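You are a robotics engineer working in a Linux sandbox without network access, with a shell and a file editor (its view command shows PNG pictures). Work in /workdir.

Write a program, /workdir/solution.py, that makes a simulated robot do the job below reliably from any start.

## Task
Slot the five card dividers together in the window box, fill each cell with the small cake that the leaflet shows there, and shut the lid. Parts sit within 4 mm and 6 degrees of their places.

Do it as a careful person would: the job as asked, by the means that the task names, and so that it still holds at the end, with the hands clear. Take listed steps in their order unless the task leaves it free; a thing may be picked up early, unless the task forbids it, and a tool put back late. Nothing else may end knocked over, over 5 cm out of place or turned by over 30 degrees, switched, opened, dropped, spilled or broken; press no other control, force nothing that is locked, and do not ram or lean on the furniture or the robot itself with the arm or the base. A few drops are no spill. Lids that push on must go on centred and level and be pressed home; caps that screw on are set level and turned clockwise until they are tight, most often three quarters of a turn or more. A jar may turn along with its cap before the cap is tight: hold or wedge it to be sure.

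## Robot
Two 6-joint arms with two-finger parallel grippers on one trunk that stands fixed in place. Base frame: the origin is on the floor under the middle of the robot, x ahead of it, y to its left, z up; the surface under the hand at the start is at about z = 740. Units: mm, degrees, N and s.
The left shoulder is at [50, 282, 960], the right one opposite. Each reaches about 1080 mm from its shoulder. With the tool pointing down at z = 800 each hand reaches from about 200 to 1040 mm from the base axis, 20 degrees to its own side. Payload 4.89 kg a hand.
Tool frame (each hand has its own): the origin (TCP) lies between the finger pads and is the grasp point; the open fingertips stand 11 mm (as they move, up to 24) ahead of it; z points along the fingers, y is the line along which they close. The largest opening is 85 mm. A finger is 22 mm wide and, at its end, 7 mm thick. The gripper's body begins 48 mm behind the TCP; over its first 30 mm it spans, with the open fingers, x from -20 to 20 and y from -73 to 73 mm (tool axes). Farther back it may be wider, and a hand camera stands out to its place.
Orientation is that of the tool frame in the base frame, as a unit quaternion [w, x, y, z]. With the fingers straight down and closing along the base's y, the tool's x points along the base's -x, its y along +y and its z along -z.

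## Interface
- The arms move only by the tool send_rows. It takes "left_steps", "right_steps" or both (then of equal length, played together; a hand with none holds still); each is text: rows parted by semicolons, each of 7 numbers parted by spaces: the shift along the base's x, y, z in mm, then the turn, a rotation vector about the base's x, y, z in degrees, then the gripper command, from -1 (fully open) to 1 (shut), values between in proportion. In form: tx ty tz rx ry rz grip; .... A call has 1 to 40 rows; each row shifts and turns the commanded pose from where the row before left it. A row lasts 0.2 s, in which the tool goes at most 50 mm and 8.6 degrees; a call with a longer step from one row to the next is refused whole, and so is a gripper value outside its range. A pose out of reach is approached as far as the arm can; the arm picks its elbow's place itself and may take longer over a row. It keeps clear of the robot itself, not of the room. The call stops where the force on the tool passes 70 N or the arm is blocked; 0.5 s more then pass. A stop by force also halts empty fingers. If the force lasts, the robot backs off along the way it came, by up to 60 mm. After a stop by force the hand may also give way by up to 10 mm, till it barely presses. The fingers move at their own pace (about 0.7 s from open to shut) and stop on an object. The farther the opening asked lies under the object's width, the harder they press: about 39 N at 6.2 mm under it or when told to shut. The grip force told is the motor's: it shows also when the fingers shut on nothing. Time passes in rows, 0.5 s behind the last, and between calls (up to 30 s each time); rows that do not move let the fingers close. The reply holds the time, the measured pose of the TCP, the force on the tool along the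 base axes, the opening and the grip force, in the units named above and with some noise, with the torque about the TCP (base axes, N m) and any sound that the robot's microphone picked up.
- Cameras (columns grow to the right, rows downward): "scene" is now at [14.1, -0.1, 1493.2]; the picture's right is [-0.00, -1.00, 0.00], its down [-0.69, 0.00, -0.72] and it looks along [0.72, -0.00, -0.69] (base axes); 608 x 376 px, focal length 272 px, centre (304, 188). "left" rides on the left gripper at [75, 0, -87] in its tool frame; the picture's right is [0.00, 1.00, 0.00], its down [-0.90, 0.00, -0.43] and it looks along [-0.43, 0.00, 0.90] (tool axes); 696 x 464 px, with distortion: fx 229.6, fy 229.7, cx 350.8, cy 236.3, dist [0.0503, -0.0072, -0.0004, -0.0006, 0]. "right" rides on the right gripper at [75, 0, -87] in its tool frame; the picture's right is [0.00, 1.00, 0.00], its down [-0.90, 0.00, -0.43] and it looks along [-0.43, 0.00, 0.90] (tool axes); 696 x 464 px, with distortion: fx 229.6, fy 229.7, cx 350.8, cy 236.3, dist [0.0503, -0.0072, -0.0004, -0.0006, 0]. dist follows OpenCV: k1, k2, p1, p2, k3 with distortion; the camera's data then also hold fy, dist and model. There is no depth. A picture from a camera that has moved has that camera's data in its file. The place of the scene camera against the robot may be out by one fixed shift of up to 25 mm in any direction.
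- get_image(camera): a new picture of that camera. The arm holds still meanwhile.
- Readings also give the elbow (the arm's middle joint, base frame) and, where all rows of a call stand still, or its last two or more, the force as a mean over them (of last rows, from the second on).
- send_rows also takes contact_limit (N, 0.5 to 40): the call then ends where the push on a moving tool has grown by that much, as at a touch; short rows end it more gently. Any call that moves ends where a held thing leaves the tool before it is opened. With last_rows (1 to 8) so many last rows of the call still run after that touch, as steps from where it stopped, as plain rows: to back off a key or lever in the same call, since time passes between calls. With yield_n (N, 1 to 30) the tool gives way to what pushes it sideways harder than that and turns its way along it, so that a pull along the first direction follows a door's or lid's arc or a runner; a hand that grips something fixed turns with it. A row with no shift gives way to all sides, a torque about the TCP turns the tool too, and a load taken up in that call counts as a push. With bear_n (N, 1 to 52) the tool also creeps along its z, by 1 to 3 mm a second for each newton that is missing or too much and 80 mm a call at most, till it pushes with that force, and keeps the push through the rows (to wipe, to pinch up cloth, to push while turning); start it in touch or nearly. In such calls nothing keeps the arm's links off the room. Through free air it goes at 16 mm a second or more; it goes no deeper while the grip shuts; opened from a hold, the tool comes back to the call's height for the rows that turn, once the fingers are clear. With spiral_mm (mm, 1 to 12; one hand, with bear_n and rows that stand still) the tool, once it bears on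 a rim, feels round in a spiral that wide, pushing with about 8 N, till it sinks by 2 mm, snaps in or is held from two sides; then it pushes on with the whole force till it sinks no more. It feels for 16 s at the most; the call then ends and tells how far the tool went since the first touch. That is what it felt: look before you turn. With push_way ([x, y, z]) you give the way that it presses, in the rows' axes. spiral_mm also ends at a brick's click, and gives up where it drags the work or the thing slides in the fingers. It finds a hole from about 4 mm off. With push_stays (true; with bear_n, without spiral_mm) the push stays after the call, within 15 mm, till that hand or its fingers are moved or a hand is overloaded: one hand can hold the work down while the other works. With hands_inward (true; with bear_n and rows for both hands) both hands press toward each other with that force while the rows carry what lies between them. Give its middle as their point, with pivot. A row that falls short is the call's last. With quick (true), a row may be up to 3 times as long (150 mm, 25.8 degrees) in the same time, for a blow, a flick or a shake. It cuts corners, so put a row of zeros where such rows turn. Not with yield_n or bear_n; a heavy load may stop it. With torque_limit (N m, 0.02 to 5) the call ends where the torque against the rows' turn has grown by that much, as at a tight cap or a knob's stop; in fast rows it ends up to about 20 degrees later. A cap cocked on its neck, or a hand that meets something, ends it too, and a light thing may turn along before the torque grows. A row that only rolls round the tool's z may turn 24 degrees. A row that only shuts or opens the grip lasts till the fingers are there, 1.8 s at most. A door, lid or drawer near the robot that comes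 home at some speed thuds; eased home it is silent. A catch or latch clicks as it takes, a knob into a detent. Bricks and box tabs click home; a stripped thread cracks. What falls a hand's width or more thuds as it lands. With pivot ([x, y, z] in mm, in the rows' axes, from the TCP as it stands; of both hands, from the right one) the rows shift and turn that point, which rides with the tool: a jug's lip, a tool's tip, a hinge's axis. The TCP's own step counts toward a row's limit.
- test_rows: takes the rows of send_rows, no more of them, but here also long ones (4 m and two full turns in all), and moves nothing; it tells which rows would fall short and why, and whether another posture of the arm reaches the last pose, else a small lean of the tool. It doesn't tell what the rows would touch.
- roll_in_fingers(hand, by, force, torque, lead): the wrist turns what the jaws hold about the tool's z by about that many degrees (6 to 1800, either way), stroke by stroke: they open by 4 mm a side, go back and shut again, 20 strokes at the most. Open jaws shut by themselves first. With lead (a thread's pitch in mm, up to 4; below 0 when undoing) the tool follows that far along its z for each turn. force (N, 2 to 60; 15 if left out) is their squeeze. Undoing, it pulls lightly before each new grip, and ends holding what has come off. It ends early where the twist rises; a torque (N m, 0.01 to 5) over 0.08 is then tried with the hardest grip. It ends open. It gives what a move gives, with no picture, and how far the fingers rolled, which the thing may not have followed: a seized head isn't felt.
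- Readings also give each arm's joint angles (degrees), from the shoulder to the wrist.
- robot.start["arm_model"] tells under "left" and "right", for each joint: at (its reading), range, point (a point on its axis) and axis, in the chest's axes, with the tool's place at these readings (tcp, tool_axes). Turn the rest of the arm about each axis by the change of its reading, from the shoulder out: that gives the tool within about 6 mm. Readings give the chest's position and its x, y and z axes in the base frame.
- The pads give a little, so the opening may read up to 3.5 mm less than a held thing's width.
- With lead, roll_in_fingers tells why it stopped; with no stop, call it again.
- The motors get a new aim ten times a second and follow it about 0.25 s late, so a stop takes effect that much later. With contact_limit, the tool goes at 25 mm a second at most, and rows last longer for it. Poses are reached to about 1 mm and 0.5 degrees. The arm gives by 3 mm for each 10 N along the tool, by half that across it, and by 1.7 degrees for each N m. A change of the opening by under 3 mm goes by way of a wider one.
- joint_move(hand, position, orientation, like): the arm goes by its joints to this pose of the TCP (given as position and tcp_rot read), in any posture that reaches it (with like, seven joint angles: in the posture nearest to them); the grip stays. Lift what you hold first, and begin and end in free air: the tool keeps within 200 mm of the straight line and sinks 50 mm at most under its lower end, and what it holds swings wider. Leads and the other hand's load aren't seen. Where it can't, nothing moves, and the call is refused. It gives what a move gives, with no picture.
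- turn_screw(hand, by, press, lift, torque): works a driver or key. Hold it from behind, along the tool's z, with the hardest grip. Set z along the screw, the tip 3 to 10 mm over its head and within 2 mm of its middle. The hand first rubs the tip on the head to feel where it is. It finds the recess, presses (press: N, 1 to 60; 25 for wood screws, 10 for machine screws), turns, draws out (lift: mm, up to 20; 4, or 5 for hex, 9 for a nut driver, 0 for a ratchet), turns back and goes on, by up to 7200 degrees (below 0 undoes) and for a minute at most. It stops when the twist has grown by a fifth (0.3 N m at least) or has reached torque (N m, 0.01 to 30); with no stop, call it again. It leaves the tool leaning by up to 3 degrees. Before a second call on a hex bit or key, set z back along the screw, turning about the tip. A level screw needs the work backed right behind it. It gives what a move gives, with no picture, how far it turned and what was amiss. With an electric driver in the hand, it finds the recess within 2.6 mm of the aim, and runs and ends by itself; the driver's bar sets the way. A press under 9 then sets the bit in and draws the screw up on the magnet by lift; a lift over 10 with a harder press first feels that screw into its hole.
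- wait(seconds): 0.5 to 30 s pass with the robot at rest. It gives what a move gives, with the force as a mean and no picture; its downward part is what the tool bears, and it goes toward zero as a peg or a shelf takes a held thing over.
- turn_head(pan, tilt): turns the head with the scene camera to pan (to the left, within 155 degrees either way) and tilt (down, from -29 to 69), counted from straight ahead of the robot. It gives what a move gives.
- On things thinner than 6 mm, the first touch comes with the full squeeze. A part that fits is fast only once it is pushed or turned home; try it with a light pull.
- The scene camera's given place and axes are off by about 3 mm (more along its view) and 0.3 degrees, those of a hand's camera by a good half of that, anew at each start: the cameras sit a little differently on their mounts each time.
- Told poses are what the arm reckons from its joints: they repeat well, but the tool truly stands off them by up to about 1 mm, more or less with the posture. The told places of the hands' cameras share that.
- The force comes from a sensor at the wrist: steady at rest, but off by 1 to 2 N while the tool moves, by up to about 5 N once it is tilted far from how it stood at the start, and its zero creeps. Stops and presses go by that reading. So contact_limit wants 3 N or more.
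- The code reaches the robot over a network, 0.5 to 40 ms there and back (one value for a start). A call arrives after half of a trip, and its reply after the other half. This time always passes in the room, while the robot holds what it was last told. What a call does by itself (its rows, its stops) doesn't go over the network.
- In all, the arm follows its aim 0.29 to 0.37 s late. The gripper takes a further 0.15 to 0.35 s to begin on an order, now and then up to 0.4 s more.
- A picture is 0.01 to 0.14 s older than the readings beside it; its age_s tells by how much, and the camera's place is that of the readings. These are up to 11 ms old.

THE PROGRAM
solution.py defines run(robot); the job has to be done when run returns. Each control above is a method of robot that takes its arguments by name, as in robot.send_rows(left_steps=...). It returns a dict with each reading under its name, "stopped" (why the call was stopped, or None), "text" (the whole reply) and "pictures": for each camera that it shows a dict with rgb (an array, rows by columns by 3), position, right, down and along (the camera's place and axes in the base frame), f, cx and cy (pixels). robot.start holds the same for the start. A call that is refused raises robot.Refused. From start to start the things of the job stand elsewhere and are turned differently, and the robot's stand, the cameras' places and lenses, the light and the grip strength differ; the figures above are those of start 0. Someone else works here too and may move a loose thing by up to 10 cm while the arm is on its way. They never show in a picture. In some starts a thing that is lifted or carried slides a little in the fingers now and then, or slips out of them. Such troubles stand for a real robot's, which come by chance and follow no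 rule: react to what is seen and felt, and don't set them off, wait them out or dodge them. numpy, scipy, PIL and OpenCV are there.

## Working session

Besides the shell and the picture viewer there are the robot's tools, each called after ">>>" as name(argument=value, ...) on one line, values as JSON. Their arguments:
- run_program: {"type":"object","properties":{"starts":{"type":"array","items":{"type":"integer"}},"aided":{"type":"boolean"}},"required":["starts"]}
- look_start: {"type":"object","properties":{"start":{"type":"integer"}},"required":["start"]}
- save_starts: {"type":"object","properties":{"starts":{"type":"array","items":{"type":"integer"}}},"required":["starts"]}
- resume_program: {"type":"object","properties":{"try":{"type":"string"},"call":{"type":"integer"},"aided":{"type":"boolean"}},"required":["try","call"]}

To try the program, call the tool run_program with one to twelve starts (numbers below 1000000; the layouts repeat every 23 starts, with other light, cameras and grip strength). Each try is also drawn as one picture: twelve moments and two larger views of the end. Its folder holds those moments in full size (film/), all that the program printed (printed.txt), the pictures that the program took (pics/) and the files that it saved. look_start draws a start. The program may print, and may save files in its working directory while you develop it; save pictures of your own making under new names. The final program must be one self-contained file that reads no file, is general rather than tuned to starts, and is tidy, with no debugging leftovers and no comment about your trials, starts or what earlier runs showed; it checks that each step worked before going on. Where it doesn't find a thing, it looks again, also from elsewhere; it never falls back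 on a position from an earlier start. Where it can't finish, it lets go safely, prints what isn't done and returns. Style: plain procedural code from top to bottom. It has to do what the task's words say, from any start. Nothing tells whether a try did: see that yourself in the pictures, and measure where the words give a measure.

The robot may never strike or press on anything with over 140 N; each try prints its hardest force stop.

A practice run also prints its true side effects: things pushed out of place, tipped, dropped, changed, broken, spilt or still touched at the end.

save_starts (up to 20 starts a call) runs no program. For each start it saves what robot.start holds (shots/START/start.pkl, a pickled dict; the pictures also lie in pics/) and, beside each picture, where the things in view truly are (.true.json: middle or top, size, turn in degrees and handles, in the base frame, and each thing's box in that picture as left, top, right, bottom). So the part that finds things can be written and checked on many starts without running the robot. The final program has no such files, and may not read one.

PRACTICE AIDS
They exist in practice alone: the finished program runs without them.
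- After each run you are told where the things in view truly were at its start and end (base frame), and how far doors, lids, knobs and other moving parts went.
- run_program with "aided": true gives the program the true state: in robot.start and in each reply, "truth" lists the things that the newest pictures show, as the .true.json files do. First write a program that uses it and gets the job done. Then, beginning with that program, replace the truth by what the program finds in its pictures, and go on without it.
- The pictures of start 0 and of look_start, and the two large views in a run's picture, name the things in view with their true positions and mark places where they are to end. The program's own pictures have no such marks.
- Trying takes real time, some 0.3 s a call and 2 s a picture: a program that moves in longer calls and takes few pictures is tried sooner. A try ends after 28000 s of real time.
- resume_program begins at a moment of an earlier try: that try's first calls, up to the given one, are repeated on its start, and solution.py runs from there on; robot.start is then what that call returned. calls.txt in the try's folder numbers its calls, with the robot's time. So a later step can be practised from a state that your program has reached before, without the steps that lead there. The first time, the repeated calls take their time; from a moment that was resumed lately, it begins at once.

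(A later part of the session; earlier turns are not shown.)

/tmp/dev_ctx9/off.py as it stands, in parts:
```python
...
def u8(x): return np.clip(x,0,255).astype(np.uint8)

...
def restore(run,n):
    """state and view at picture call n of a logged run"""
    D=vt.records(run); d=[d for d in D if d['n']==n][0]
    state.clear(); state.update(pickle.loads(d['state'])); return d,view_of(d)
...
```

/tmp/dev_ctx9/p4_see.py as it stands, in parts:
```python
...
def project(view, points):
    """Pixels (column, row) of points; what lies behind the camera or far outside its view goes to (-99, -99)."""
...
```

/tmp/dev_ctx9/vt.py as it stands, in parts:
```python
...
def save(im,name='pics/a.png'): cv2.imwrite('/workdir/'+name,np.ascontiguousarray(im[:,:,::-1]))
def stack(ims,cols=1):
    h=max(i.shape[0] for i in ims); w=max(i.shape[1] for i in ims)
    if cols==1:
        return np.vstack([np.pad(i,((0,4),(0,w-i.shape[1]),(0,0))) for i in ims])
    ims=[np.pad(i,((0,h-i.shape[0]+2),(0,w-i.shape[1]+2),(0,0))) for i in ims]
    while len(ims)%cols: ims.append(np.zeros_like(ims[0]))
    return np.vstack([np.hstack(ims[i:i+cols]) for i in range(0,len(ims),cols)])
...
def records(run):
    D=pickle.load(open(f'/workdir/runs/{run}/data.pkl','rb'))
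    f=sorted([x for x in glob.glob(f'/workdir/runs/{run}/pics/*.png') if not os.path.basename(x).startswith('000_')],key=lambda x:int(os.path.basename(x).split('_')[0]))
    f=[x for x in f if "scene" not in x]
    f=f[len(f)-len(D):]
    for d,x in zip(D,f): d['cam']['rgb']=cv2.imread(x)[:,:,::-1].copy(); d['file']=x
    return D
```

```bash
cd /workdir; cat dev/x_log.py dev/x_res.py dev/t.sh dev/s.sh; cat dev/off.py; ls runs | tail -15; ls runs/041_start185
```

```text
# development-only logging (wraps the program's functions)
import sys, json, pickle, time, traceback
np.set_printoptions(suppress=True, precision=1, linewidth=220)
DEV={'truth':{}, 'data':[], 'n':0, 'depth':0, 't0':time.time(), 'last':[]}
def say(*a): print('%4d %5.0f'%(DEV['n'],time.time()-DEV['t0']),' '*DEV['depth'],*a,file=DEV['log'])
def brief(x):
    if isinstance(x,dict) and 'middle' in x: return '<%s %s t%.0f q%.2f %s>'%(x['kind'],x['middle'],tilt_of(x),x.get('quality',0),x['where'])
    if isinstance(x,dict) and 'slot' in x: return '<card %d %s %s>'%(x['slot'],x['frame'],x['where'])
    if isinstance(x,dict): return '<view>'
    if isinstance(x,(list,tuple)): return '['+', '.join(brief(y) for y in x)+']'
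    if isinstance(x,np.ndarray) and x.size>8: return 'arr%s'%(x.shape,)
    if isinstance(x,(float,np.floating)): return '%.2f'%x
    return str(x)
def true_near(p,names=None,r=40):
    T=[t for t in DEV['last'] if (names is None or any(n in t['name'] for n in names)) and np.linalg.norm(np.array(t['centre'][:2])-p[:2])<r]
    return ' '.join('TRUE(%s %s yaw%d t%d)'%(t['name'][:5],np.array(t['centre']),t['yaw'],t['tilt']) for t in T)
def traced(name,result=True,args=True,extra=None):
    f=globals()[name]
    def g(*a,**k):
        if args: say(name,*[brief(x) for x in a])
        DEV['depth']+=1
        try: r=f(*a,**k)
        finally: DEV['depth']-=1
        if result: say('=',name,brief(r),extra(a,r) if extra else '')
        return r
    globals()[name]=g
class Spy:
    def __init__(s,robot): s.robot=robot; s.start=robot.start; s.Refused=robot.Refused
    def send_rows(s,**k):
        DEV['n']+=1; r=s.robot.send_rows(**k); h='left' if 'left_steps' in k else 'right'
        snd=[l for l in r['text'].split('\n') if 'sound' in l.lower() or 'heard' in l.lower()]
        if r['stopped'] or snd or 'contact_limit' in k or np.linalg.norm(r[h+'_contact_force'])>4:
            say('rows',h,np.array(r[h+'_position']),'F',np.array(r[h+'_contact_force']),'w',r[h+'_gripper_width'],'g',r[h+'_grip_force'],'STOP '+r['stopped'] if r['stopped'] else '',*snd)
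        return r
    def get_image(s,camera):
        DEV['n']+=1; r=s.robot.get_image(camera=camera); p=dict(r['pictures'][camera]); p.pop('rgb')
        T=r.get('truth') or []; DEV['last']=T
        DEV['data'].append(dict(n=DEV['n'],tag=[f.name for f in traceback.extract_stack() if f.name not in ('g','look','get_image')][-3:],hand=camera,pose=state['pose'][camera].copy(),meas=measured(camera),width=opening(camera),cam=p,truth=T,
            state=pickle.dumps({k:v for k,v in state.items() if k not in ('robot','reading')})))
        h=state['held'][camera]
        if h is not None:
            place,axes=measured(camera); mid=place+axes@state['load'][camera][:,:3].mean(0)
            T=[t for t in T if np.linalg.norm(t['centre']-mid)<25]
            if T: say('INHAND',T[0]['name'],(T[0]['centre']-mid)@axes,'tilt',T[0]['tilt'])
        return r
for n in ('take_cake','put_cake','shift_cake','lower_cake','fill_cell','drag_box','take_card','lower_card','shut_lid','free_hand','look_round','square_card','press_card','centre_cake','fetch_stray','take_stock'): traced(n,False) if n in globals() else None
for n in ('sink','lid_angle'): traced(n,True,False)
for n in ('plan_shift','plan_card','plan_drag','plan_lid','plan_box'): traced(n,True,False) if n in ('plan_shift','plan_box') else None
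traced('inspect',True,False,lambda a,r:brief(a[0])+true_near(a[0]['middle'],KINDS))
traced('follow_cake',True,False,lambda a,r:brief(a[0])+true_near(a[0]['middle'],KINDS))
traced('note_card',True,False,lambda a,r:'%s %s off %s proud %.1f'%(a[0]['slot'],a[0]['where'],a[0]['off'],a[0]['proud']))
traced('lift_cake',True,False,lambda a,r:'w %.1f g %.1f'%(opening(a[1]),grip_force(a[1])))
traced('note_cakes',True,False,lambda a,r:'\n'+'\n'.join('            '+brief(c) for c in state['cakes']))
traced('read_leaflet',True,False,lambda a,r:' '.join(k[:3] for k in state['kinds']))
_ff=fit_frame
def fit_frame(views,pairs,guess,spread,turn):
    f,q=_ff(views,pairs,guess,spread,turn)
    say('fit_frame',len(views),f,'moved',f-guess,'q%.2f'%q,true_near(f,('box','divider'),12 if len(pairs)<150 else 30) if len(views)==1 else ''); return f,q
_fl=fit_level
def fit_level(views,cake,spread=0.0):
    r=_fl(views,cake,spread)
    if cake['where'] in ('hand','cell'): say('fit_level',brief(r),'moved',r['middle']-cake['middle'],'inbox',to_frame(state['box'],r['middle']),true_near(r['middle'],KINDS,20))
    return r
def verdict(robot):
    T=list(robot.get_image(camera='scene').get('truth') or [])
    b=[t for t in T if t['name']=='window box']
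    if not b: return
    box=np.array([*b[0]['centre'][:2],b[0]['yaw']],float)
    if abs(wrap(state['box'][2]-box[2]))<0.9: box[2]=state['box'][2]
    out=[]
    for t in T:
        p=to_frame(box,t['centre']); k=t['name'].split()[0]
        if k in KINDS:
            own=CELLS[2*KINDS.index(k):2*KINDS.index(k)+2]; d=p-own[np.argmin(np.linalg.norm(own-p,axis=1))]
            out.append('%s%s(%.1f,%.1f,%.0f t%d)'%('!!' if np.linalg.norm(d)>3.3 or t['tilt']>4 else '',k[:3],*d,t['tilt']))
        elif 'divider' in t['name']:
            x=0 if k=='long' else min(SLOTS,key=lambda s:abs(s-p[0])); d=p-(x,0,768.5); y=(t['yaw']-box[2]-(k!='long')*90+90)%180-90
            out.append('%s%s(%.1f,%.1f,%.0f y%.0f t%d)'%('!!' if np.linalg.norm(d)>3 or t['tilt']>4 or abs(y)>4 else '',k[:2],*d,y,t['tilt']))
        elif 'lid' in t['name']: out.append('lid%s'%{a:t[a] for a in t if a not in ('name','box','size','foot_top_z')})
    say('VERDICT n=%d'%len(out),' '.join(out))
_run=run
def run(robot):
    DEV['log']=open('log.txt','w',buffering=1)
    real=sys.stdout
    class Tee:
        def write(s,t):
            real.write(t)
            if t.strip(): say('PRINT',t)
        def flush(s): real.flush()
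    sys.stdout=Tee()
    try:
        _run(Spy(robot))
        verdict(robot)
    except Exception: say(traceback.format_exc()); raise
    finally:
        sys.stdout=real; pickle.dump(DEV['data'],open('data.pkl','wb'))
def push_on(hand): return np.array(state["reading"][hand + "_contact_force"], float)
# development-only: restores the state of a logged run at a picture call (for resume_program); uses x_log.py
def resume(robot,run_name,n):
    DEV['log']=open('log.txt','w',buffering=1)
    d=[d for d in pickle.load(open('/workdir/runs/%s/data.pkl'%run_name,'rb')) if d['n']==n][0]
    state.clear(); state.update(pickle.loads(d['state'])); state['robot']=Spy(robot); state['reading']=robot.wait(seconds=0.5)
    DEV['n']=1000
def harness(robot,run_name,n,test):
    resume(robot,run_name,n)
    try: test(robot); verdict(robot)
    except Exception: say(traceback.format_exc())
    finally: pickle.dump(DEV['data'],open('data.pkl','wb'))
def truth_in_box():
    T=DEV['last']; b=[t for t in T if t['name']=='window box']; box=np.array([*b[0]['centre'][:2],b[0]['yaw']],float) if b else state['box'].copy()
    if abs(wrap(state['box'][2]-box[2]))<0.9: box[2]=state['box'][2]
    return box,T
#!/bin/bash
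grep -hE "${2:-TRUTH|fetch_stray|plan_fetch|rows|lift_cake|centre|square|INHAND|VERD|open |squeeze|PRINT|Error|line }" /workdir/runs/$1*/log.txt | sed 's/; the commanded pose is now the measured one//; s/stopped in row//; s/(.* hand): the force on the tool changed.*/touch/' | cut -c6-${3:-300}
#!/bin/bash
# summary of logged runs: s.sh 023
for d in /workdir/runs/$1*; do echo "== $(basename $d)"; grep -E "PRINT|VERDICT|Traceback|Error|left the tool|thud" $d/log.txt | grep -v "stopped in row 1 .*left the tool" | grep -v "PRINT Trouble:$" | sed 's/; the commanded pose is now the measured one//; s/stopped in row//' | cut -c1-${2:-420}; done
# offline harness: loads the parts and recorded runs
import sys,glob,pickle,time
sys.path.insert(0,'/workdir/dev')
import vt
from vt import save,stack
exec(''.join(open(p).read() for p in sorted(glob.glob('/workdir/dev/p[0-9]*.py'))))
np.set_printoptions(suppress=True, precision=2, linewidth=200)
RUNS=['010_start5','010_start15','010_start17']+['013_start%d'%i for i in (23,24,29,30,37,43,45)]
def fresh():
    state.clear(); state.update(white={},mount={h:np.zeros(3) for h in SIDE},lid=LID_OPEN,load={h:None for h in SIDE})
def load_run(run):
    D=vt.records(run); T={}
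    for d in D:
        for t in d['truth'] or []: T.setdefault((t['name'],tuple(np.round(np.array(t['centre'])/3))),t)
    return D,list(T.values())
def view_of(d): return make_view(d['hand'],d['cam'],d['meas'],d['width'])
def tbox(T):
    b=[t for t in T if t['name']=='window box'][0]; return np.array([*b['centre'][:2],b['yaw']])
def tcakes(T): return [t for t in T if t['name'].split()[0] in KINDS]
def u8(x): return np.clip(x,0,255).astype(np.uint8)

def prepared(run):
    fresh(); D,T=load_run(run); S=[]
    for h in SIDE:
        vs=[view_of(d) for d in D if d['hand']==h and d['tag']=='survey']; calibrate_camera(h,vs); S+=vs
    return D,T,S
PAL={'steamed':(255,0,160),'sesame':(255,190,0),'coconut':(0,220,0),'chocolate':(255,0,0),'yam':(150,0,255),'lid':(0,90,255),'board':(70,60,30),'card':(0,170,170),'white':(90,90,90)}
def classes(v): return u8(sum(colour(v,k)[...,None]*np.array(c) for k,c in PAL.items()))

def restore(run,n):
    """state and view at picture call n of a logged run"""
    D=vt.records(run); d=[d for d in D if d['n']==n][0]
    state.clear(); state.update(pickle.loads(d['state'])); return d,view_of(d)
def overlay(v,pts,col=(255,0,0),im=None,k=2):
    im=cv2.resize(u8(v['rgb']),None,fx=k,fy=k,interpolation=cv2.INTER_CUBIC) if im is None else im
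    for p in project(v,np.reshape(pts,(-1,3))): cv2.circle(im,(int((p[0]+.5)*k),int((p[1]+.5)*k)),0,col,-1)
    return im
038_start168
039_start168
040_start165
041_start177
041_start178
041_start179
041_start180
041_start181
041_start182
041_start183
041_start184
041_start185
041_start186
041_start187
041_start188
calls.txt
data.pkl
film
film.png
log.txt
pics
printed.txt
solution.py
```

```bash
cd /workdir; sed 's/; the commanded pose is now the measured one//; s/stopped in row//; s/(.* hand): the force on the tool changed.*/touch/' runs/041_start185/log.txt | awk '$1>=120 && $1<=420' | cut -c1-230 | head -150
```

```text
 120   173   fit_frame 1 [785.  -60.8   0.3] moved [-3.  -0.   0.4] q0.36 TRUE(long  [788. -60. 766.] yaw0 t0)
 125   177   rows right [788.2 -60.7 791.1] F [-0.4  0.1 -0.1] w 17.9 g 0.0 
 129   181  lower_card <card 0 [787.9 -60.8  -0. ] hand> right [ 0.  0. -0.]
 132   190   INHAND long divider [ 1.4 -0.  -0.2] tilt 0
 132   190   fit_frame 1 [757.1 139.9 -89.2] moved [ 1.4 -0.3 -0.3] q0.62 TRUE(windo [757. 144. 775.] yaw-89 t0) TRUE(long  [756. 142. 830.] yaw-105 t0)
 134   192   rows right [757.7 139.4 829.5] F [-0.8 -0.6 -0.2] w 2.3 g 21.6 
 137   196   INHAND long divider [ 1.1 -0.6  0.2] tilt 0
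 137   196   fit_frame 1 [757.7 140.2 -88.9] moved [0.5 0.3 0.4] q0.60 TRUE(windo [757. 142. 775.] yaw-89 t0) TRUE(long  [756. 141. 805.] yaw-89 t0)
 139   202    rows right [757.7 139.8 794. ] F [ 0.3 -0.8  0.4] w 2.3 g 21.0 STOP  26 touch
 139   202   = sink 0.68 
 143   205   fit_frame 1 [757.6 139.8 -88.8] moved [-0.1 -0.4  0.1] q0.59 TRUE(windo [757. 142. 775.] yaw-89 t0) TRUE(long  [757. 141. 769.] yaw-89 t0)
 143   205    fit_frame 1 [757.7 139.8 -88.9] moved [ 0.1 -0.1 -0.1] q0.60 TRUE(windo [757. 142. 775.] yaw-89 t0) TRUE(long  [757. 141. 769.] yaw-89 t0)
 143   205   = note_card None 0.0 box off [ 0. -0. -0.] proud 0.0
 143   205  take_card <card -90 [712.9 -98.7  -0. ] rack> left [-20.   0.  -0.]
 147   210   fit_frame 1 [709.2 -98.6   0.1] moved [-3.7  0.1  0.1] q0.49 TRUE(short [713. -98. 766.] yaw0 t0)
 152   213   rows left [692.4 -98.2 790.4] F [0.5 0.2 0.3] w 17.9 g 0.1 
 156   217  lower_card <card -90 [712.9 -98.6  -0. ] hand> left [-20.   0.  -0.]
 159   223   INHAND short divider [-0.6  0.6 -0.6] tilt 0
 159   223   fit_frame 1 [756.2 141.4 -88.6] moved [-1.4  1.5  0.2] q0.51 TRUE(windo [757. 142. 775.] yaw-89 t0) TRUE(long  [757. 141. 769.] yaw-89 t0)
 161   227   rows left [736.1 239.5 829.1] F [0.9 0.1 0.7] w 2.3 g 21.1 
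 164   231   INHAND short divider [-0.8  0.8 -0.2] tilt 0
 164   231   fit_frame 1 [755.6 140.5 -89. ] moved [-0.6 -0.9 -0.4] q0.56 TRUE(windo [757. 142. 775.] yaw-89 t0) TRUE(long  [757. 141. 769.] yaw-89 t0)
 166   236    rows left [734.4 230.3 793.6] F [0.9 0.3 0.8] w 2.3 g 21.3 STOP  26 touch
 166   236   = sink 0.28 
 170   239   fit_frame 1 [755.6 140.  -88.8] moved [-0.  -0.5  0.2] q0.40 TRUE(windo [757. 142. 775.] yaw-89 t0) TRUE(long  [757. 141. 769.] yaw-89 t0)
 170   239    fit_frame 1 [752.  230.6   1.3] moved [-1.7  0.6  0. ] q0.52 TRUE(short [755. 231. 769.] yaw1 t0)
 170   239   = note_card None -90.0 box off [-0.  0.  0.] proud 0.0
 170   239  take_card <card -30 [ 712.9 -136.7   -0. ] rack> right [-20.   0.  -0.]
 174   244   fit_frame 1 [ 708.7 -136.9   -0.1] moved [-4.2 -0.2 -0.1] q0.38 TRUE(short [ 713. -136.  766.] yaw0 t0)
 179   247   rows right [ 693.  -136.9  790.7] F [-0.5 -0.6 -0.3] w 17.9 g 0.1 
 183   251  lower_card <card -30 [ 712.9 -136.9   -0. ] hand> right [-20.   0.  -0.]
 186   258   INHAND short divider [1.6 1.1 1.8] tilt 3
 186   258   fit_frame 1 [757.2 140.  -88.7] moved [ 1.6 -0.1  0. ] q0.57 TRUE(windo [757. 142. 775.] yaw-89 t0) TRUE(long  [757. 141. 769.] yaw-89 t0)
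 188   260   rows right [738.5 178.6 830. ] F [-0.3  0.1  0. ] w 2.3 g 21.0 
 191   264   INHAND short divider [1.4 0.6 2.5] tilt 3
 191   264   fit_frame 1 [756.8 140.6 -88.5] moved [-0.4  0.6  0.2] q0.44 TRUE(windo [757. 142. 775.] yaw-89 t0) TRUE(long  [757. 141. 769.] yaw-89 t0) TRUE(short [756. 170. 803.] yaw1 t3)
 193   271    rows right [736.9 170.7 798.2] F [-1.  -0.3 -1. ] w 2.3 g 20.7 STOP  25 touch
 195   278    rows right [737.  171.6 794.7] F [-0.1  0.1  0.5] w 2.3 g 21.1 STOP  26 touch
 195   278   = sink 1.38 
 199   282   fit_frame 1 [755.6 140.7 -88.7] moved [-1.2  0.1 -0.2] q0.49 TRUE(windo [756. 142. 775.] yaw-89 t0) TRUE(long  [757. 143. 769.] yaw-89 t0)
 199   282    fit_frame 1 [756.7 171.6   1.3] moved [ 1.8  0.8 -0. ] q0.50 TRUE(short [756. 173. 769.] yaw1 t0)
 199   282   = note_card None -30.0 box off [ 0.  0. -0.] proud 0.0
 199   282  take_card <card 30 [ 712.9 -174.7   -0. ] rack> right [-20.   0.  -0.]
 202   286   fit_frame 1 [ 709.8 -175.     0. ] moved [-3.1 -0.3  0.1] q0.41 TRUE(short [ 713. -174.  766.] yaw0 t0)
 207   290   rows right [ 693.2 -175.   791.1] F [-0.4 -0.3 -0.3] w 17.9 g 0.0 
 211   294  lower_card <card 30 [ 712.9 -175.    -0. ] hand> right [-20.   0.  -0.]
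 214   299   INHAND short divider [ 1.3  0.8 -0.1] tilt 0
 214   299   fit_frame 1 [755.9 139.8 -88.5] moved [ 0.3 -0.9  0.2] q0.56 TRUE(windo [756. 142. 775.] yaw-89 t0) TRUE(long  [757. 143. 769.] yaw-89 t0) TRUE(short [756. 112. 830.] yaw-24 t0)
 216   302   rows right [738.5 117.9 830.2] F [-0.3 -0.7  0.8] w 2.3 g 21.6 
 219   306   INHAND short divider [1.  1.3 0.3] tilt 1
 219   306   fit_frame 1 [755.6 140.9 -88.9] moved [-0.3  1.1 -0.4] q0.38 TRUE(windo [756. 142. 775.] yaw-89 t0) TRUE(long  [757. 143. 769.] yaw-89 t0)
 221   315    rows right [736.3 110.  794.2] F [0.1 0.  0.8] w 2.3 g 21.3 STOP  26 touch
 221   315   = sink 0.88 
 225   318   fit_frame 1 [755.  140.4 -88.7] moved [-0.6 -0.5  0.2] q0.53 TRUE(windo [756. 142. 775.] yaw-89 t0) TRUE(long  [755. 141. 769.] yaw-89 t0) TRUE(short [756. 111. 769.] yaw1 t0)
 225   318    fit_frame 1 [755.5 109.6   0.8] moved [-0.1 -0.9 -0.5] q0.50 TRUE(short [756. 111. 769.] yaw1 t0)
 225   318   = note_card None 30.0 box off [-0.  -0.  -0.5] proud 0.0
 225   318  take_card <card 90 [ 712.9 -212.7   -0. ] rack> right [-20.   0.  -0.]
 228   321   fit_frame 1 [ 709.5 -213.1   -0. ] moved [-3.4 -0.4  0. ] q0.36 TRUE(short [ 713. -212.  766.] yaw0 t0)
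 233   325   rows right [ 693.3 -213.7  790.7] F [ 0.  -0.2 -0.4] w 17.9 g 0.2 
 237   329  lower_card <card 90 [ 712.9 -213.1   -0. ] hand> right [-20.   0.  -0.]
 238   331   rows right [ 693.3 -212.6  850.7] F [-0.1 -0.4 -0.8] w 0.0 g 21.9 STOP  1 (right hand): the held thing left the tool
 238   331  PRINT Trouble:
 238   331  PRINT the right hand was stopped:  1 (right hand): the held thing left the tool
 238   331  take_stock
 238   331   free_hand left
 239   331   free_hand right
 241   333   look_round
 267   360    fit_frame 5 [753.6 141.1 -88.6] moved [-1.4  7.1 -1.1] q0.40 
 267   365    = note_cakes True 
 277   380   fit_frame 3 [754.4 141.1 -88.6] moved [ 0.8  0.  -0. ] q0.49 
 277   380    fit_frame 1 [755.3 139.5 -88.8] moved [ 0.9 -1.6 -0.2] q0.49 TRUE(windo [756. 142. 775.] yaw-89 t0) TRUE(long  [755. 141. 769.] yaw-89 t0)
 277   380   = note_card None 0.0 box off [ 0. -0. -0.] proud 0.0
 277   380    fit_frame 1 [752.3 231.8   1.7] moved [0.1 0.7 0.3] q0.61 TRUE(short [753. 231. 769.] yaw1 t0)
 277   380   = note_card None -90.0 box off [0.  0.  0.3] proud 0.0
 277   380    fit_frame 1 [753.3 171.6   2.3] moved [-0.4  0.6  0.9] q0.59 TRUE(short [755. 172. 769.] yaw1 t3)
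 277   380   = note_card None -30.0 box off [-0.   0.   0.9] proud 0.0
 277   380    fit_frame 1 [755.1 110.8   1. ] moved [-0.  -0.3 -0.4] q0.63 TRUE(short [756. 111. 769.] yaw1 t0)
 277   380   = note_card None 30.0 box off [-0.  -0.  -0.4] proud 0.0
 277   380    fit_frame 1 [756.7  48.1  -1. ] moved [ 0.1 -3.  -2.3] q0.05 
 277   380   = note_card None 90.0 lost off [ 0. -0. -0.] proud 0.0
 286   389  take_card <card 90 [ 712.9 -213.1   -0. ] rack> right [-20.   0.  -0.]
 291   396   fit_frame 1 [ 711.7 -215.1   -0.5] moved [-1.2 -2.  -0.5] q0.42 TRUE(short [ 711. -213.  772.] yaw0 t8)
 296   399   rows right [ 692.6 -215.6  790.8] F [-0.4 -0.6  0.4] w 17.9 g 0.0 
 300   405  lower_card <card 90 [ 712.9 -215.1   -0. ] hand> right [-20.   0.  -0.]
 303   412   INHAND short divider [ 2.2  0.6 -7.3] tilt 7
 303   412   fit_frame 1 [755.  140.4 -88.5] moved [ 0.6 -0.7  0.1] q0.64 TRUE(windo [756. 141. 775.] yaw-89 t0) TRUE(long  [755. 141. 769.] yaw-89 t0) TRUE(short [756. 111. 769.] yaw1 t0)
 305   416   rows right [739.2  58.9 829.5] F [-0.7 -0.1  0.3] w 2.3 g 21.4 
 308   421   INHAND short divider [ 2.   1.2 -6.9] tilt 7
 308   421   fit_frame 1 [754.6 140.8 -88.6] moved [-0.5  0.4 -0. ] q0.60 TRUE(windo [756. 141. 775.] yaw-89 t0) TRUE(long  [755. 141. 769.] yaw-89 t0) TRUE(short [756. 111. 769.] yaw1 t0)
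 310   427    rows right [737.2  50.6 812.4] F [ 0.2 -0.2  1. ] w 2.3 g 21.5 STOP  15 touch
 312   433    rows right [737.8  51.9 815.5] F [-0.6 -0.7  1.9] w 2.3 g 21.3 STOP  13 touch
 314   438    rows right [737.6  49.8 815.5] F [-0.8  0.4  0.5] w 2.3 g 22.0 STOP  13 touch
 316   443    rows right [737.9  52.2 814.2] F [-0.9 -0.9  1.4] w 2.3 g 21.4 STOP  14 touch
 318   448    rows right [737.1  48.4 814. ] F [-0.4 -0.6  0.5] w 2.3 g 21.5 STOP  14 touch
 320   453    rows right [737.4  53.2 813.4] F [-1.1 -0.6  1. ] w 2.3 g 21.6 STOP  14 touch
 322   460    rows right [737.9  47.5 801.2] F [0.1 0.  1. ] w 2.3 g 21.5 STOP  23 touch
 324   468    rows right [736.9  48.  801. ] F [-0.9  0.4  1.7] w 2.3 g 22.1 STOP  22 touch
 324   468   = sink 7.68 
 328   472   fit_frame 1 [751.4 138.6 -89.4] moved [-3.2 -2.2 -0.8] q0.48 TRUE(windo [752. 140. 775.] yaw-89 t0) TRUE(long  [752. 139. 769.] yaw-89 t0) TRUE(short [752. 109. 769.] yaw0 t0)
 328   472   press_card <card 90 [ 712.9 -215.1   -0. ] loose>
 330   475    rows right [752.2  49.  831.4] F [-2.2 -0.4  5.2] w 0.0 g 16.7 
 331   476    rows right [752.1  49.3 831.6] F [-0.5 -0.5  1.9] w 0.0 g 17.3 STOP  3 touch
 332   477    fit_frame 1 [752.3  48.9   0.7] moved [-0.1  0.3  0.1] q0.50 TRUE(short [754.  49. 790.] yaw2 t21)
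 332   477   = note_card None 90.0 loose off [-0.   0.   0.1] proud 25.4
 332   477  PRINT Trouble:
 332   477  PRINT the divider does not sit in its place
 332   477  take_stock
 332   477   free_hand left
 333   478   free_hand right
 335   480   look_round
 362   508    fit_frame 5 [750.8 139.1 -89.1] moved [-1.2  2.1  0.9] q0.42 
 362   513    = note_cakes True 
 372   529   fit_frame 3 [751.  139.  -89.2] moved [ 0.2 -0.2 -0.2] q0.53 
 372   529    fit_frame 1 [752.3 139.3 -89.6] moved [ 1.3  0.3 -0.3] q0.49 TRUE(windo [752. 140. 775.] yaw-89 t0) TRUE(long  [752. 139. 769.] yaw-89 t0)
 372   529   = note_card None 0.0 box off [ 0.  0. -0.] proud 0.0
 372   529    fit_frame 1 [750.  228.5   0.5] moved [ 0.3 -0.5 -0.3] q0.62 TRUE(short [751. 229. 769.] yaw1 t1)
 372   529   = note_card None -90.0 box off [ 0.  -0.  -0.3] proud 0.0
 372   529    fit_frame 1 [750.8 169.2   1.8] moved [0.2 0.2 1. ] q0.61 TRUE(short [752. 169. 769.] yaw1 t3)
 372   529   = note_card None -30.0 box off [0. 0. 1.] proud 0.0
 372   529    fit_frame 1 [751.6 108.7   0.3] moved [ 0.2 -0.3 -0.4] q0.63 TRUE(short [752. 109. 769.] yaw0 t0)
 372   529   = note_card None 30.0 box off [ 0.  -0.  -0.4] proud 0.0
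 372   529    fit_frame 1 [752.3  49.1   1.6] moved [0.1 0.1 0.9] q0.55 TRUE(short [754.  49. 790.] yaw2 t21)
 372   529   = note_card None 90.0 loose off [0.  0.  0.9] proud 25.4
 381   538  take_card <card 90 [ 712.9 -215.1   -0. ] loose> right [-20.   0.  -0.]
 387   546   rows right [732.4  48.4 818.8] F [-0.6 -0.1  0.6] w 17.9 g 0.0 
 391   550  lower_card <card 90 [ 712.9 -215.1   -0. ] hand> right [-20.   0.  -0.]
 394   553   INHAND short divider [-0.5  0.5  4.3] tilt 21
 394   553   fit_frame 1 [751.5 139.3 -89.1] moved [0.5 0.3 0.1] q0.62 TRUE(windo [752. 140. 775.] yaw-89 t0) TRUE(long  [752. 139. 769.] yaw-89 t0)
 396   556   rows right [735.2  58.4 830.1] F [-0.5 -0.4  0.9] w 2.3 g 21.8 
 399   561   INHAND short divider [-1.3  0.4  3.9] tilt 21
 399   561   fit_frame 1 [751.  139.6 -89.1] moved [-0.6  0.3  0. ] q0.61 TRUE(windo [752. 140. 775.] yaw-89 t0) TRUE(long  [752. 139. 769.] yaw-89 t0)
 401   564    rows right [732.5  49.5 818.6] F [-0.7 -0.4  1. ] w 2.3 g 21.4 STOP  11 touch
 403   567    rows right [732.7  49.6 818.7] F [-0.6 -0.4  0.7] w 2.3 g 21.3 STOP  11 touch
 405   570    rows right [733.5  48.6 818.7] F [-0.7  0.4  0.6] w 2.3 g 21.3 STOP  11 touch
 407   574    rows right [732.2  51.4 818.5] F [-0.7 -0.1  0.8] w 2.3 g 21.6 STOP  11 touch
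 409   577    rows right [733.4  48.1 827.7] F [-0.5  0.1  0.8] w 2.3 g 21.4 STOP  5 touch
 411   582    rows right [732.3  52.3 818.3] F [-0.6 -0.5  1. ] w 2.3 g 21.6 STOP  10 touch
 413   585    rows right [733.1  46.  827.6] F [-0.8 -0.4  1.5] w 2.3 g 21.1 STOP  5 touch
 415   589    rows right [733.1  49.2 818.5] F [-1.2  0.   1.6] w 2.3 g 20.9 STOP  10 touch
 415   589   = sink 25.18 
 415   589  PRINT Trouble:
 415   589  PRINT the divider does not find its slots
 415   589  take_stock
 415   589   free_hand left
 416   590   free_hand right
 419   597     rows right [ 694.5 -214.8  823.9] F [3.3 0.  6.5] w 2.3 g 20.8 
 420   598     rows right [ 692.2 -214.4  817.6] F [-0.8  0.7  0.6] w 2.3 g 21.3 STOP  3 touch
```

```bash
cd /workdir; for d in runs/0{27,29,31,32,37,41}_*; do grep -H "INHAND.*divider" $d/log.txt 2>/dev/null; done | python3 -c "
import sys,re
n=0
for l in sys.stdin:
    m=re.search(r'\[(.*)\] tilt (\d+)',l); v=list(map(float,m[1].split())); t=int(m[2]); n+=1
    if t>2 or abs(v[2])>2.5 or abs(v[0])>2.8: print(l.strip()[5:140])
print(n)"; for d in runs/0{27,29,31,32,37,41}_*; do grep -H -B3 "left the tool" $d/log.txt | grep -E "w 0.0 g 2" ; done | cut -c1-150
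```

```text
029_start136/log.txt: 181   381   INHAND long divider [ 1.3  0.1 -6.4] tilt 2
029_start136/log.txt: 186   389   INHAND long divider [ 0.6  0.2 -6. ] tilt 2
029_start138/log.txt: 230   512   INHAND short divider [-0.9  0.1 12.1] tilt 0
029_start138/log.txt: 235   519   INHAND short divider [-0.4  0.2 12.1] tilt 0
032_start147/log.txt: 187   261   INHAND short divider [1.  0.  1.7] tilt 3
032_start149/log.txt: 266   392   INHAND short divider [ 0.5 -0.2  4.4] tilt 7
032_start149/log.txt: 271   402   INHAND short divider [0.7 0.2 4.4] tilt 6
037_start170/log.txt: 211   251   INHAND short divider [ 0.2 -0.3  2.3] tilt 3
037_start170/log.txt: 216   257   INHAND short divider [-0.1 -0.6  2.1] tilt 4
037_start174/log.txt: 203   241   INHAND short divider [ 0.5 -0.4  2. ] tilt 3
041_start180/log.txt:  94   136   INHAND long divider [-0.6  0.1  9.8] tilt 0
041_start180/log.txt:  99   142   INHAND long divider [-0.6 -0.6  9.8] tilt 1
041_start180/log.txt: 177   277   INHAND long divider [-0.2  0.6 -3.4] tilt 0
041_start180/log.txt: 182   284   INHAND long divider [-0.2  0.2 -4.4] tilt 0
041_start183/log.txt: 248   315   INHAND long divider [-0.4  0.3  3.1] tilt 1
041_start183/log.txt: 253   322   INHAND long divider [ 0.2 -0.2  2.7] tilt 0
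041_start185/log.txt: 186   258   INHAND short divider [1.6 1.1 1.8] tilt 3
041_start185/log.txt: 191   264   INHAND short divider [1.4 0.6 2.5] tilt 3
041_start185/log.txt: 303   412   INHAND short divider [ 2.2  0.6 -7.3] tilt 7
041_start185/log.txt: 308   421   INHAND short divider [ 2.   1.2 -6.9] tilt 7
041_start185/log.txt: 394   553   INHAND short divider [-0.5  0.5  4.3] tilt 21
041_start185/log.txt: 399   561   INHAND short divider [-1.3  0.4  3.9] tilt 21
529
runs/029_start131/log.txt:  90   163   rows right [ 694.  -248.9  811.2] F [ 0.5  0.4 -0.1] w 0.0 g 21.7 STOP stopped in row 2 (right hand): the held 
runs/037_start168/log.txt: 222   284   rows right [ 743.6 -147.9  810.9] F [-0.1 -0.4  0.2] w 0.0 g 23.8 STOP stopped in row 2 (right hand): the held 
runs/037_start170/log.txt: 143   182   rows right [ 691.7 -285.9  812.9] F [-0.1  0.  -0.1] w 0.0 g 24.1 STOP stopped in row 2 (right hand): the held 
runs/041_start185/log.txt: 238   331   rows right [ 693.3 -212.6  850.7] F [-0.1 -0.4 -0.8] w 0.0 g 21.9 STOP stopped in row 1 (right hand): the held 
```

```bash
cd /workdir; cat > /tmp/a.py <<'E'
exec(open('/workdir/dev/off.py').read())
D=vt.records('041_start185')
print([(d['n'],d['tag'][-1],d['hand']) for d in D if 240<d['n']<400])
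print(D[0].keys())
E
python3 /tmp/a.py; cat dev/vt.py; ls runs/041_start185/pics | head
```

```text
[(245, 'survey', 'left'), (248, 'survey', 'left'), (251, 'survey', 'left'), (254, 'survey', 'left'), (258, 'survey', 'right'), (261, 'survey', 'right'), (264, 'survey', 'right'), (267, 'survey', 'right'), (271, 'views_of', 'left'), (274, 'views_of', 'left'), (277, 'views_of', 'left'), (280, 'views_of', 'left'), (283, 'views_of', 'left'), (286, 'views_of', 'left'), (291, 'take_card', 'right'), (303, 'lower_card', 'right'), (308, 'lower_card', 'right'), (328, 'lower_card', 'right'), (339, 'survey', 'left'), (343, 'survey', 'left'), (346, 'survey', 'left'), (349, 'survey', 'left'), (353, 'survey', 'right'), (356, 'survey', 'right'), (359, 'survey', 'right'), (362, 'survey', 'right'), (366, 'views_of', 'left'), (369, 'views_of', 'left'), (372, 'views_of', 'left'), (375, 'views_of', 'left'), (378, 'views_of', 'left'), (381, 'views_of', 'left'), (394, 'lower_card', 'right'), (399, 'lower_card', 'right')]
dict_keys(['n', 'tag', 'hand', 'pose', 'meas', 'width', 'cam', 'truth', 'state', 'file'])
import numpy as np, cv2, json
np.set_printoptions(suppress=True, precision=2, linewidth=160)
def load(path):
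    path=path.replace('.png','')
    d=json.load(open(path+'.json'))
    for k in ('position','right','down','along','dist'):
        if k in d: d[k]=np.array(d[k],float)
    d['rgb']=cv2.imread(path+'.png')[:,:,::-1].copy()
    return d
def proj(c,P):
    P=np.asarray(P,float)-c['position']
    z=P@c['along']; x=P@c['right']/z; y=P@c['down']/z
    if 'dist' in c:
        k1,k2,p1,p2,k3=c['dist']; r2=x*x+y*y; s=1+r2*(k1+r2*(k2+r2*k3))
        x,y=x*s+2*p1*x*y+p2*(r2+2*x*x),y*s+p1*(r2+2*y*y)+2*p2*x*y
    return np.stack([c['f']*x+c['cx'],c.get('fy',c['f'])*y+c['cy']],-1)
def rect(c,o,u,v,ur,vr,s=4,grid=10,gain=1):
    a=np.arange(ur[0],ur[1],1/s); b=np.arange(vr[0],vr[1],1/s)
    P=np.array(o,float)+a[None,:,None]*np.array(u,float)+b[:,None,None]*np.array(v,float)
    m=proj(c,P).astype(np.float32)
    im=cv2.remap(c['rgb'],m[...,0],m[...,1],cv2.INTER_CUBIC)
    im=np.clip(im*float(gain),0,255).astype(np.uint8)
    if grid:
        for x in np.arange(np.ceil(ur[0]/grid)*grid,ur[1],grid):
            for y in np.arange(np.ceil(vr[0]/grid)*grid,vr[1],grid):
                cv2.circle(im,(int(round((x-ur[0])*s)),int(round((y-vr[0])*s))),1,(255,0,0) if x==0 or y==0 else (0,255,255),-1)
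    return im
def save(im,name='pics/a.png'): cv2.imwrite('/workdir/'+name,np.ascontiguousarray(im[:,:,::-1]))
def stack(ims,cols=1):
    h=max(i.shape[0] for i in ims); w=max(i.shape[1] for i in ims)
    if cols==1:
        return np.vstack([np.pad(i,((0,4),(0,w-i.shape[1]),(0,0))) for i in ims])
    ims=[np.pad(i,((0,h-i.shape[0]+2),(0,w-i.shape[1]+2),(0,0))) for i in ims]
    while len(ims)%cols: ims.append(np.zeros_like(ims[0]))
    return np.vstack([np.hstack(ims[i:i+cols]) for i in range(0,len(ims),cols)])
import pickle,glob,os
def records(run):
    D=pickle.load(open(f'/workdir/runs/{run}/data.pkl','rb'))
    f=sorted([x for x in glob.glob(f'/workdir/runs/{run}/pics/*.png') if not os.path.basename(x).startswith('000_')],key=lambda x:int(os.path.basename(x).split('_')[0]))
    f=[x for x in f if "scene" not in x]
    f=f[len(f)-len(D):]
    for d,x in zip(D,f): d['cam']['rgb']=cv2.imread(x)[:,:,::-1].copy(); d['file']=x
    return D
000_left.json
000_left.png
000_right.json
000_right.png
000_scene.json
000_scene.png
005_left.json
005_left.png
008_left.json
008_left.png
```

```bash
cd /workdir; cat > /tmp/a.py <<'E'
exec(open('/workdir/dev/off.py').read())
ims=[]
for n,p in ((258,(711,-213,770)),(267,(711,-213,770)),(261,(711,-213,770)),(291,(711,-213,770)),(372,(754,49,790)),(378,(754,49,790))):
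    d,v=restore('041_start185',n)
    c=project(v,np.array([p],float))[0].astype(int); print(n,c,v['place'])
    im=np.pad(u8(v['rgb']),((100,100),(100,100),(0,0)))[c[1]+100-70:c[1]+100+70,c[0]+100-90:c[0]+100+90]
    ims.append(cv2.resize(im,None,fx=3,fy=3,interpolation=cv2.INTER_CUBIC))
save(stack(ims,3))
E
python3 /tmp/a.py
```

```text
258 [486 127] [ 650.27 -379.24 1083.4 ]
267 [275 130] [ 649.85 -118.65 1082.69]
261 [554 -75] [ 799.16 -378.55 1082.09]Traceback (most recent call last):
  File "/tmp/a.py", line 7, in <module>
    ims.append(cv2.resize(im,None,fx=3,fy=3,interpolation=cv2.INTER_CUBIC))
               ~~~~~~~~~~^^^^^^^^^^^^^^^^^^^^^^^^^^^^^^^^^^^^^^^^^^^^^^^^^
cv2.error: OpenCV(4.12.0) /io/opencv/modules/imgproc/src/resize.cpp:4208: error: (-215:Assertion failed) !ssize.empty() in function 'resize'
```

View /workdir/pics/a.png

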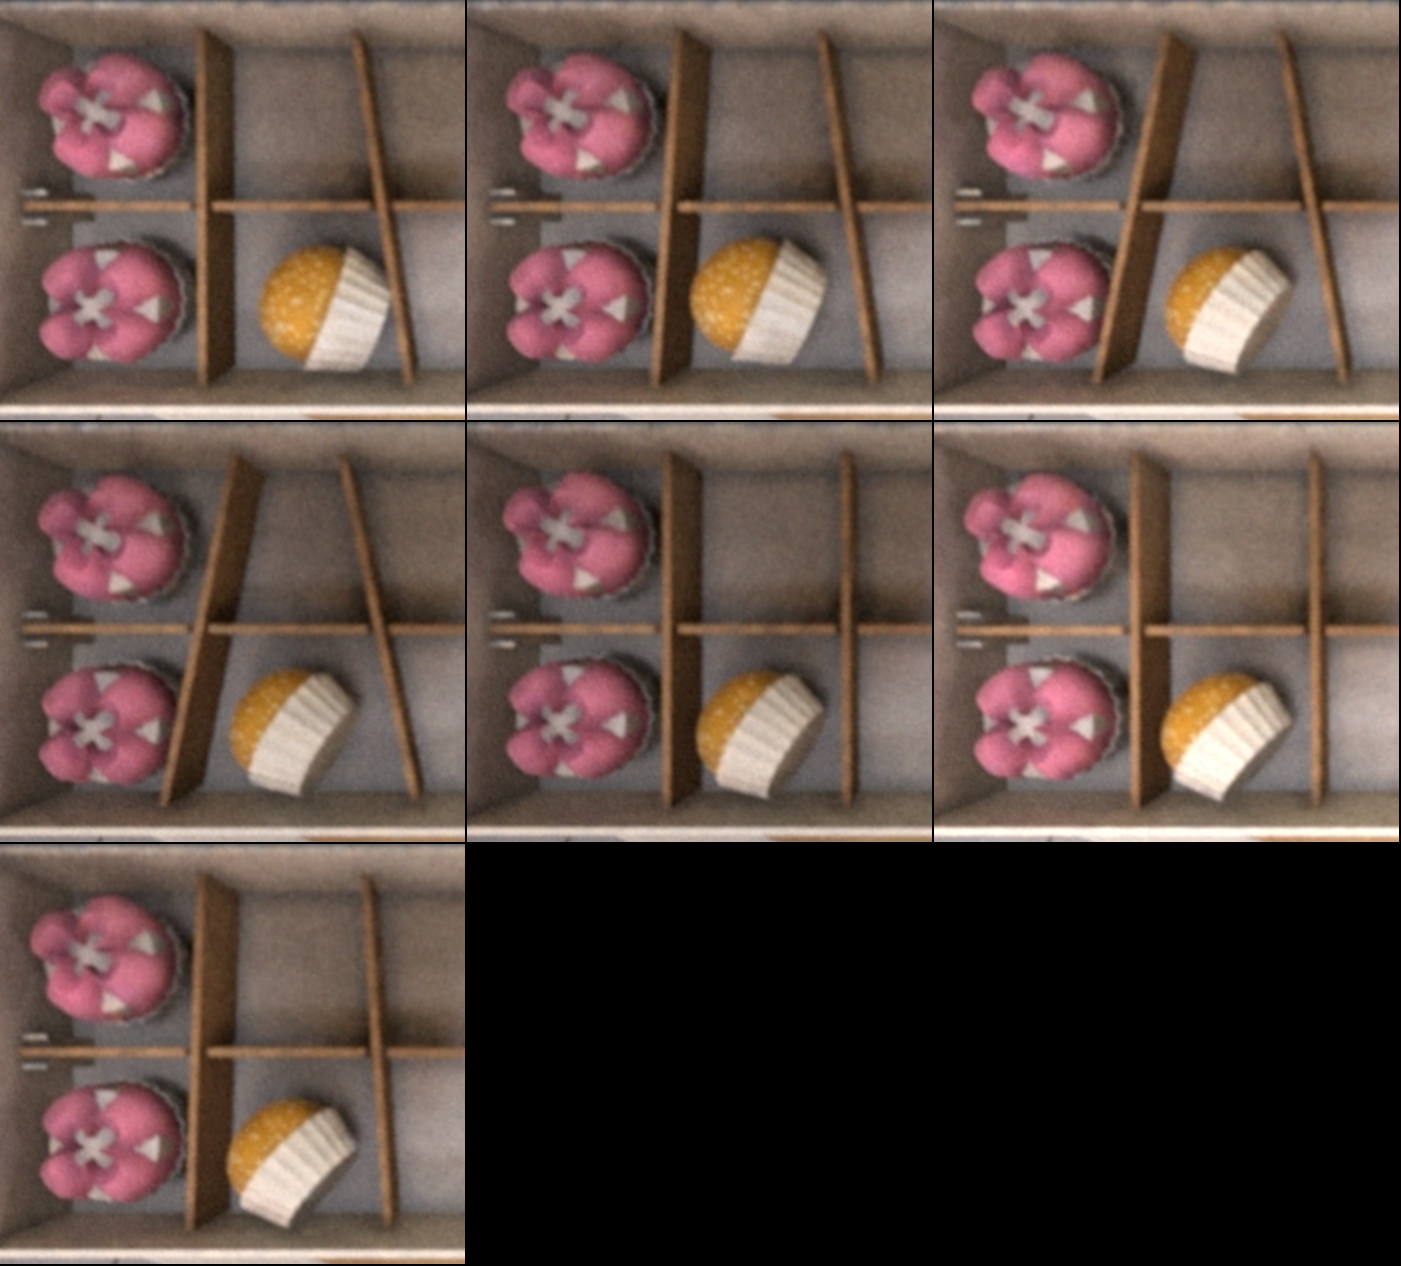

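```bash
cd /workdir; sed -i 's/(261,(711,-213,770)),//' /tmp/a.py; python3 /tmp/a.py
```

```text
258 [486 127] [ 650.27 -379.24 1083.4 ]
267 [275 130] [ 649.85 -118.65 1082.69]
291 [349 251] [ 616.43 -211.44  938.53]
372 [350 197] [750.42  48.23 975.27]
378 [257 199] [602.76 139.63 960.79]
```

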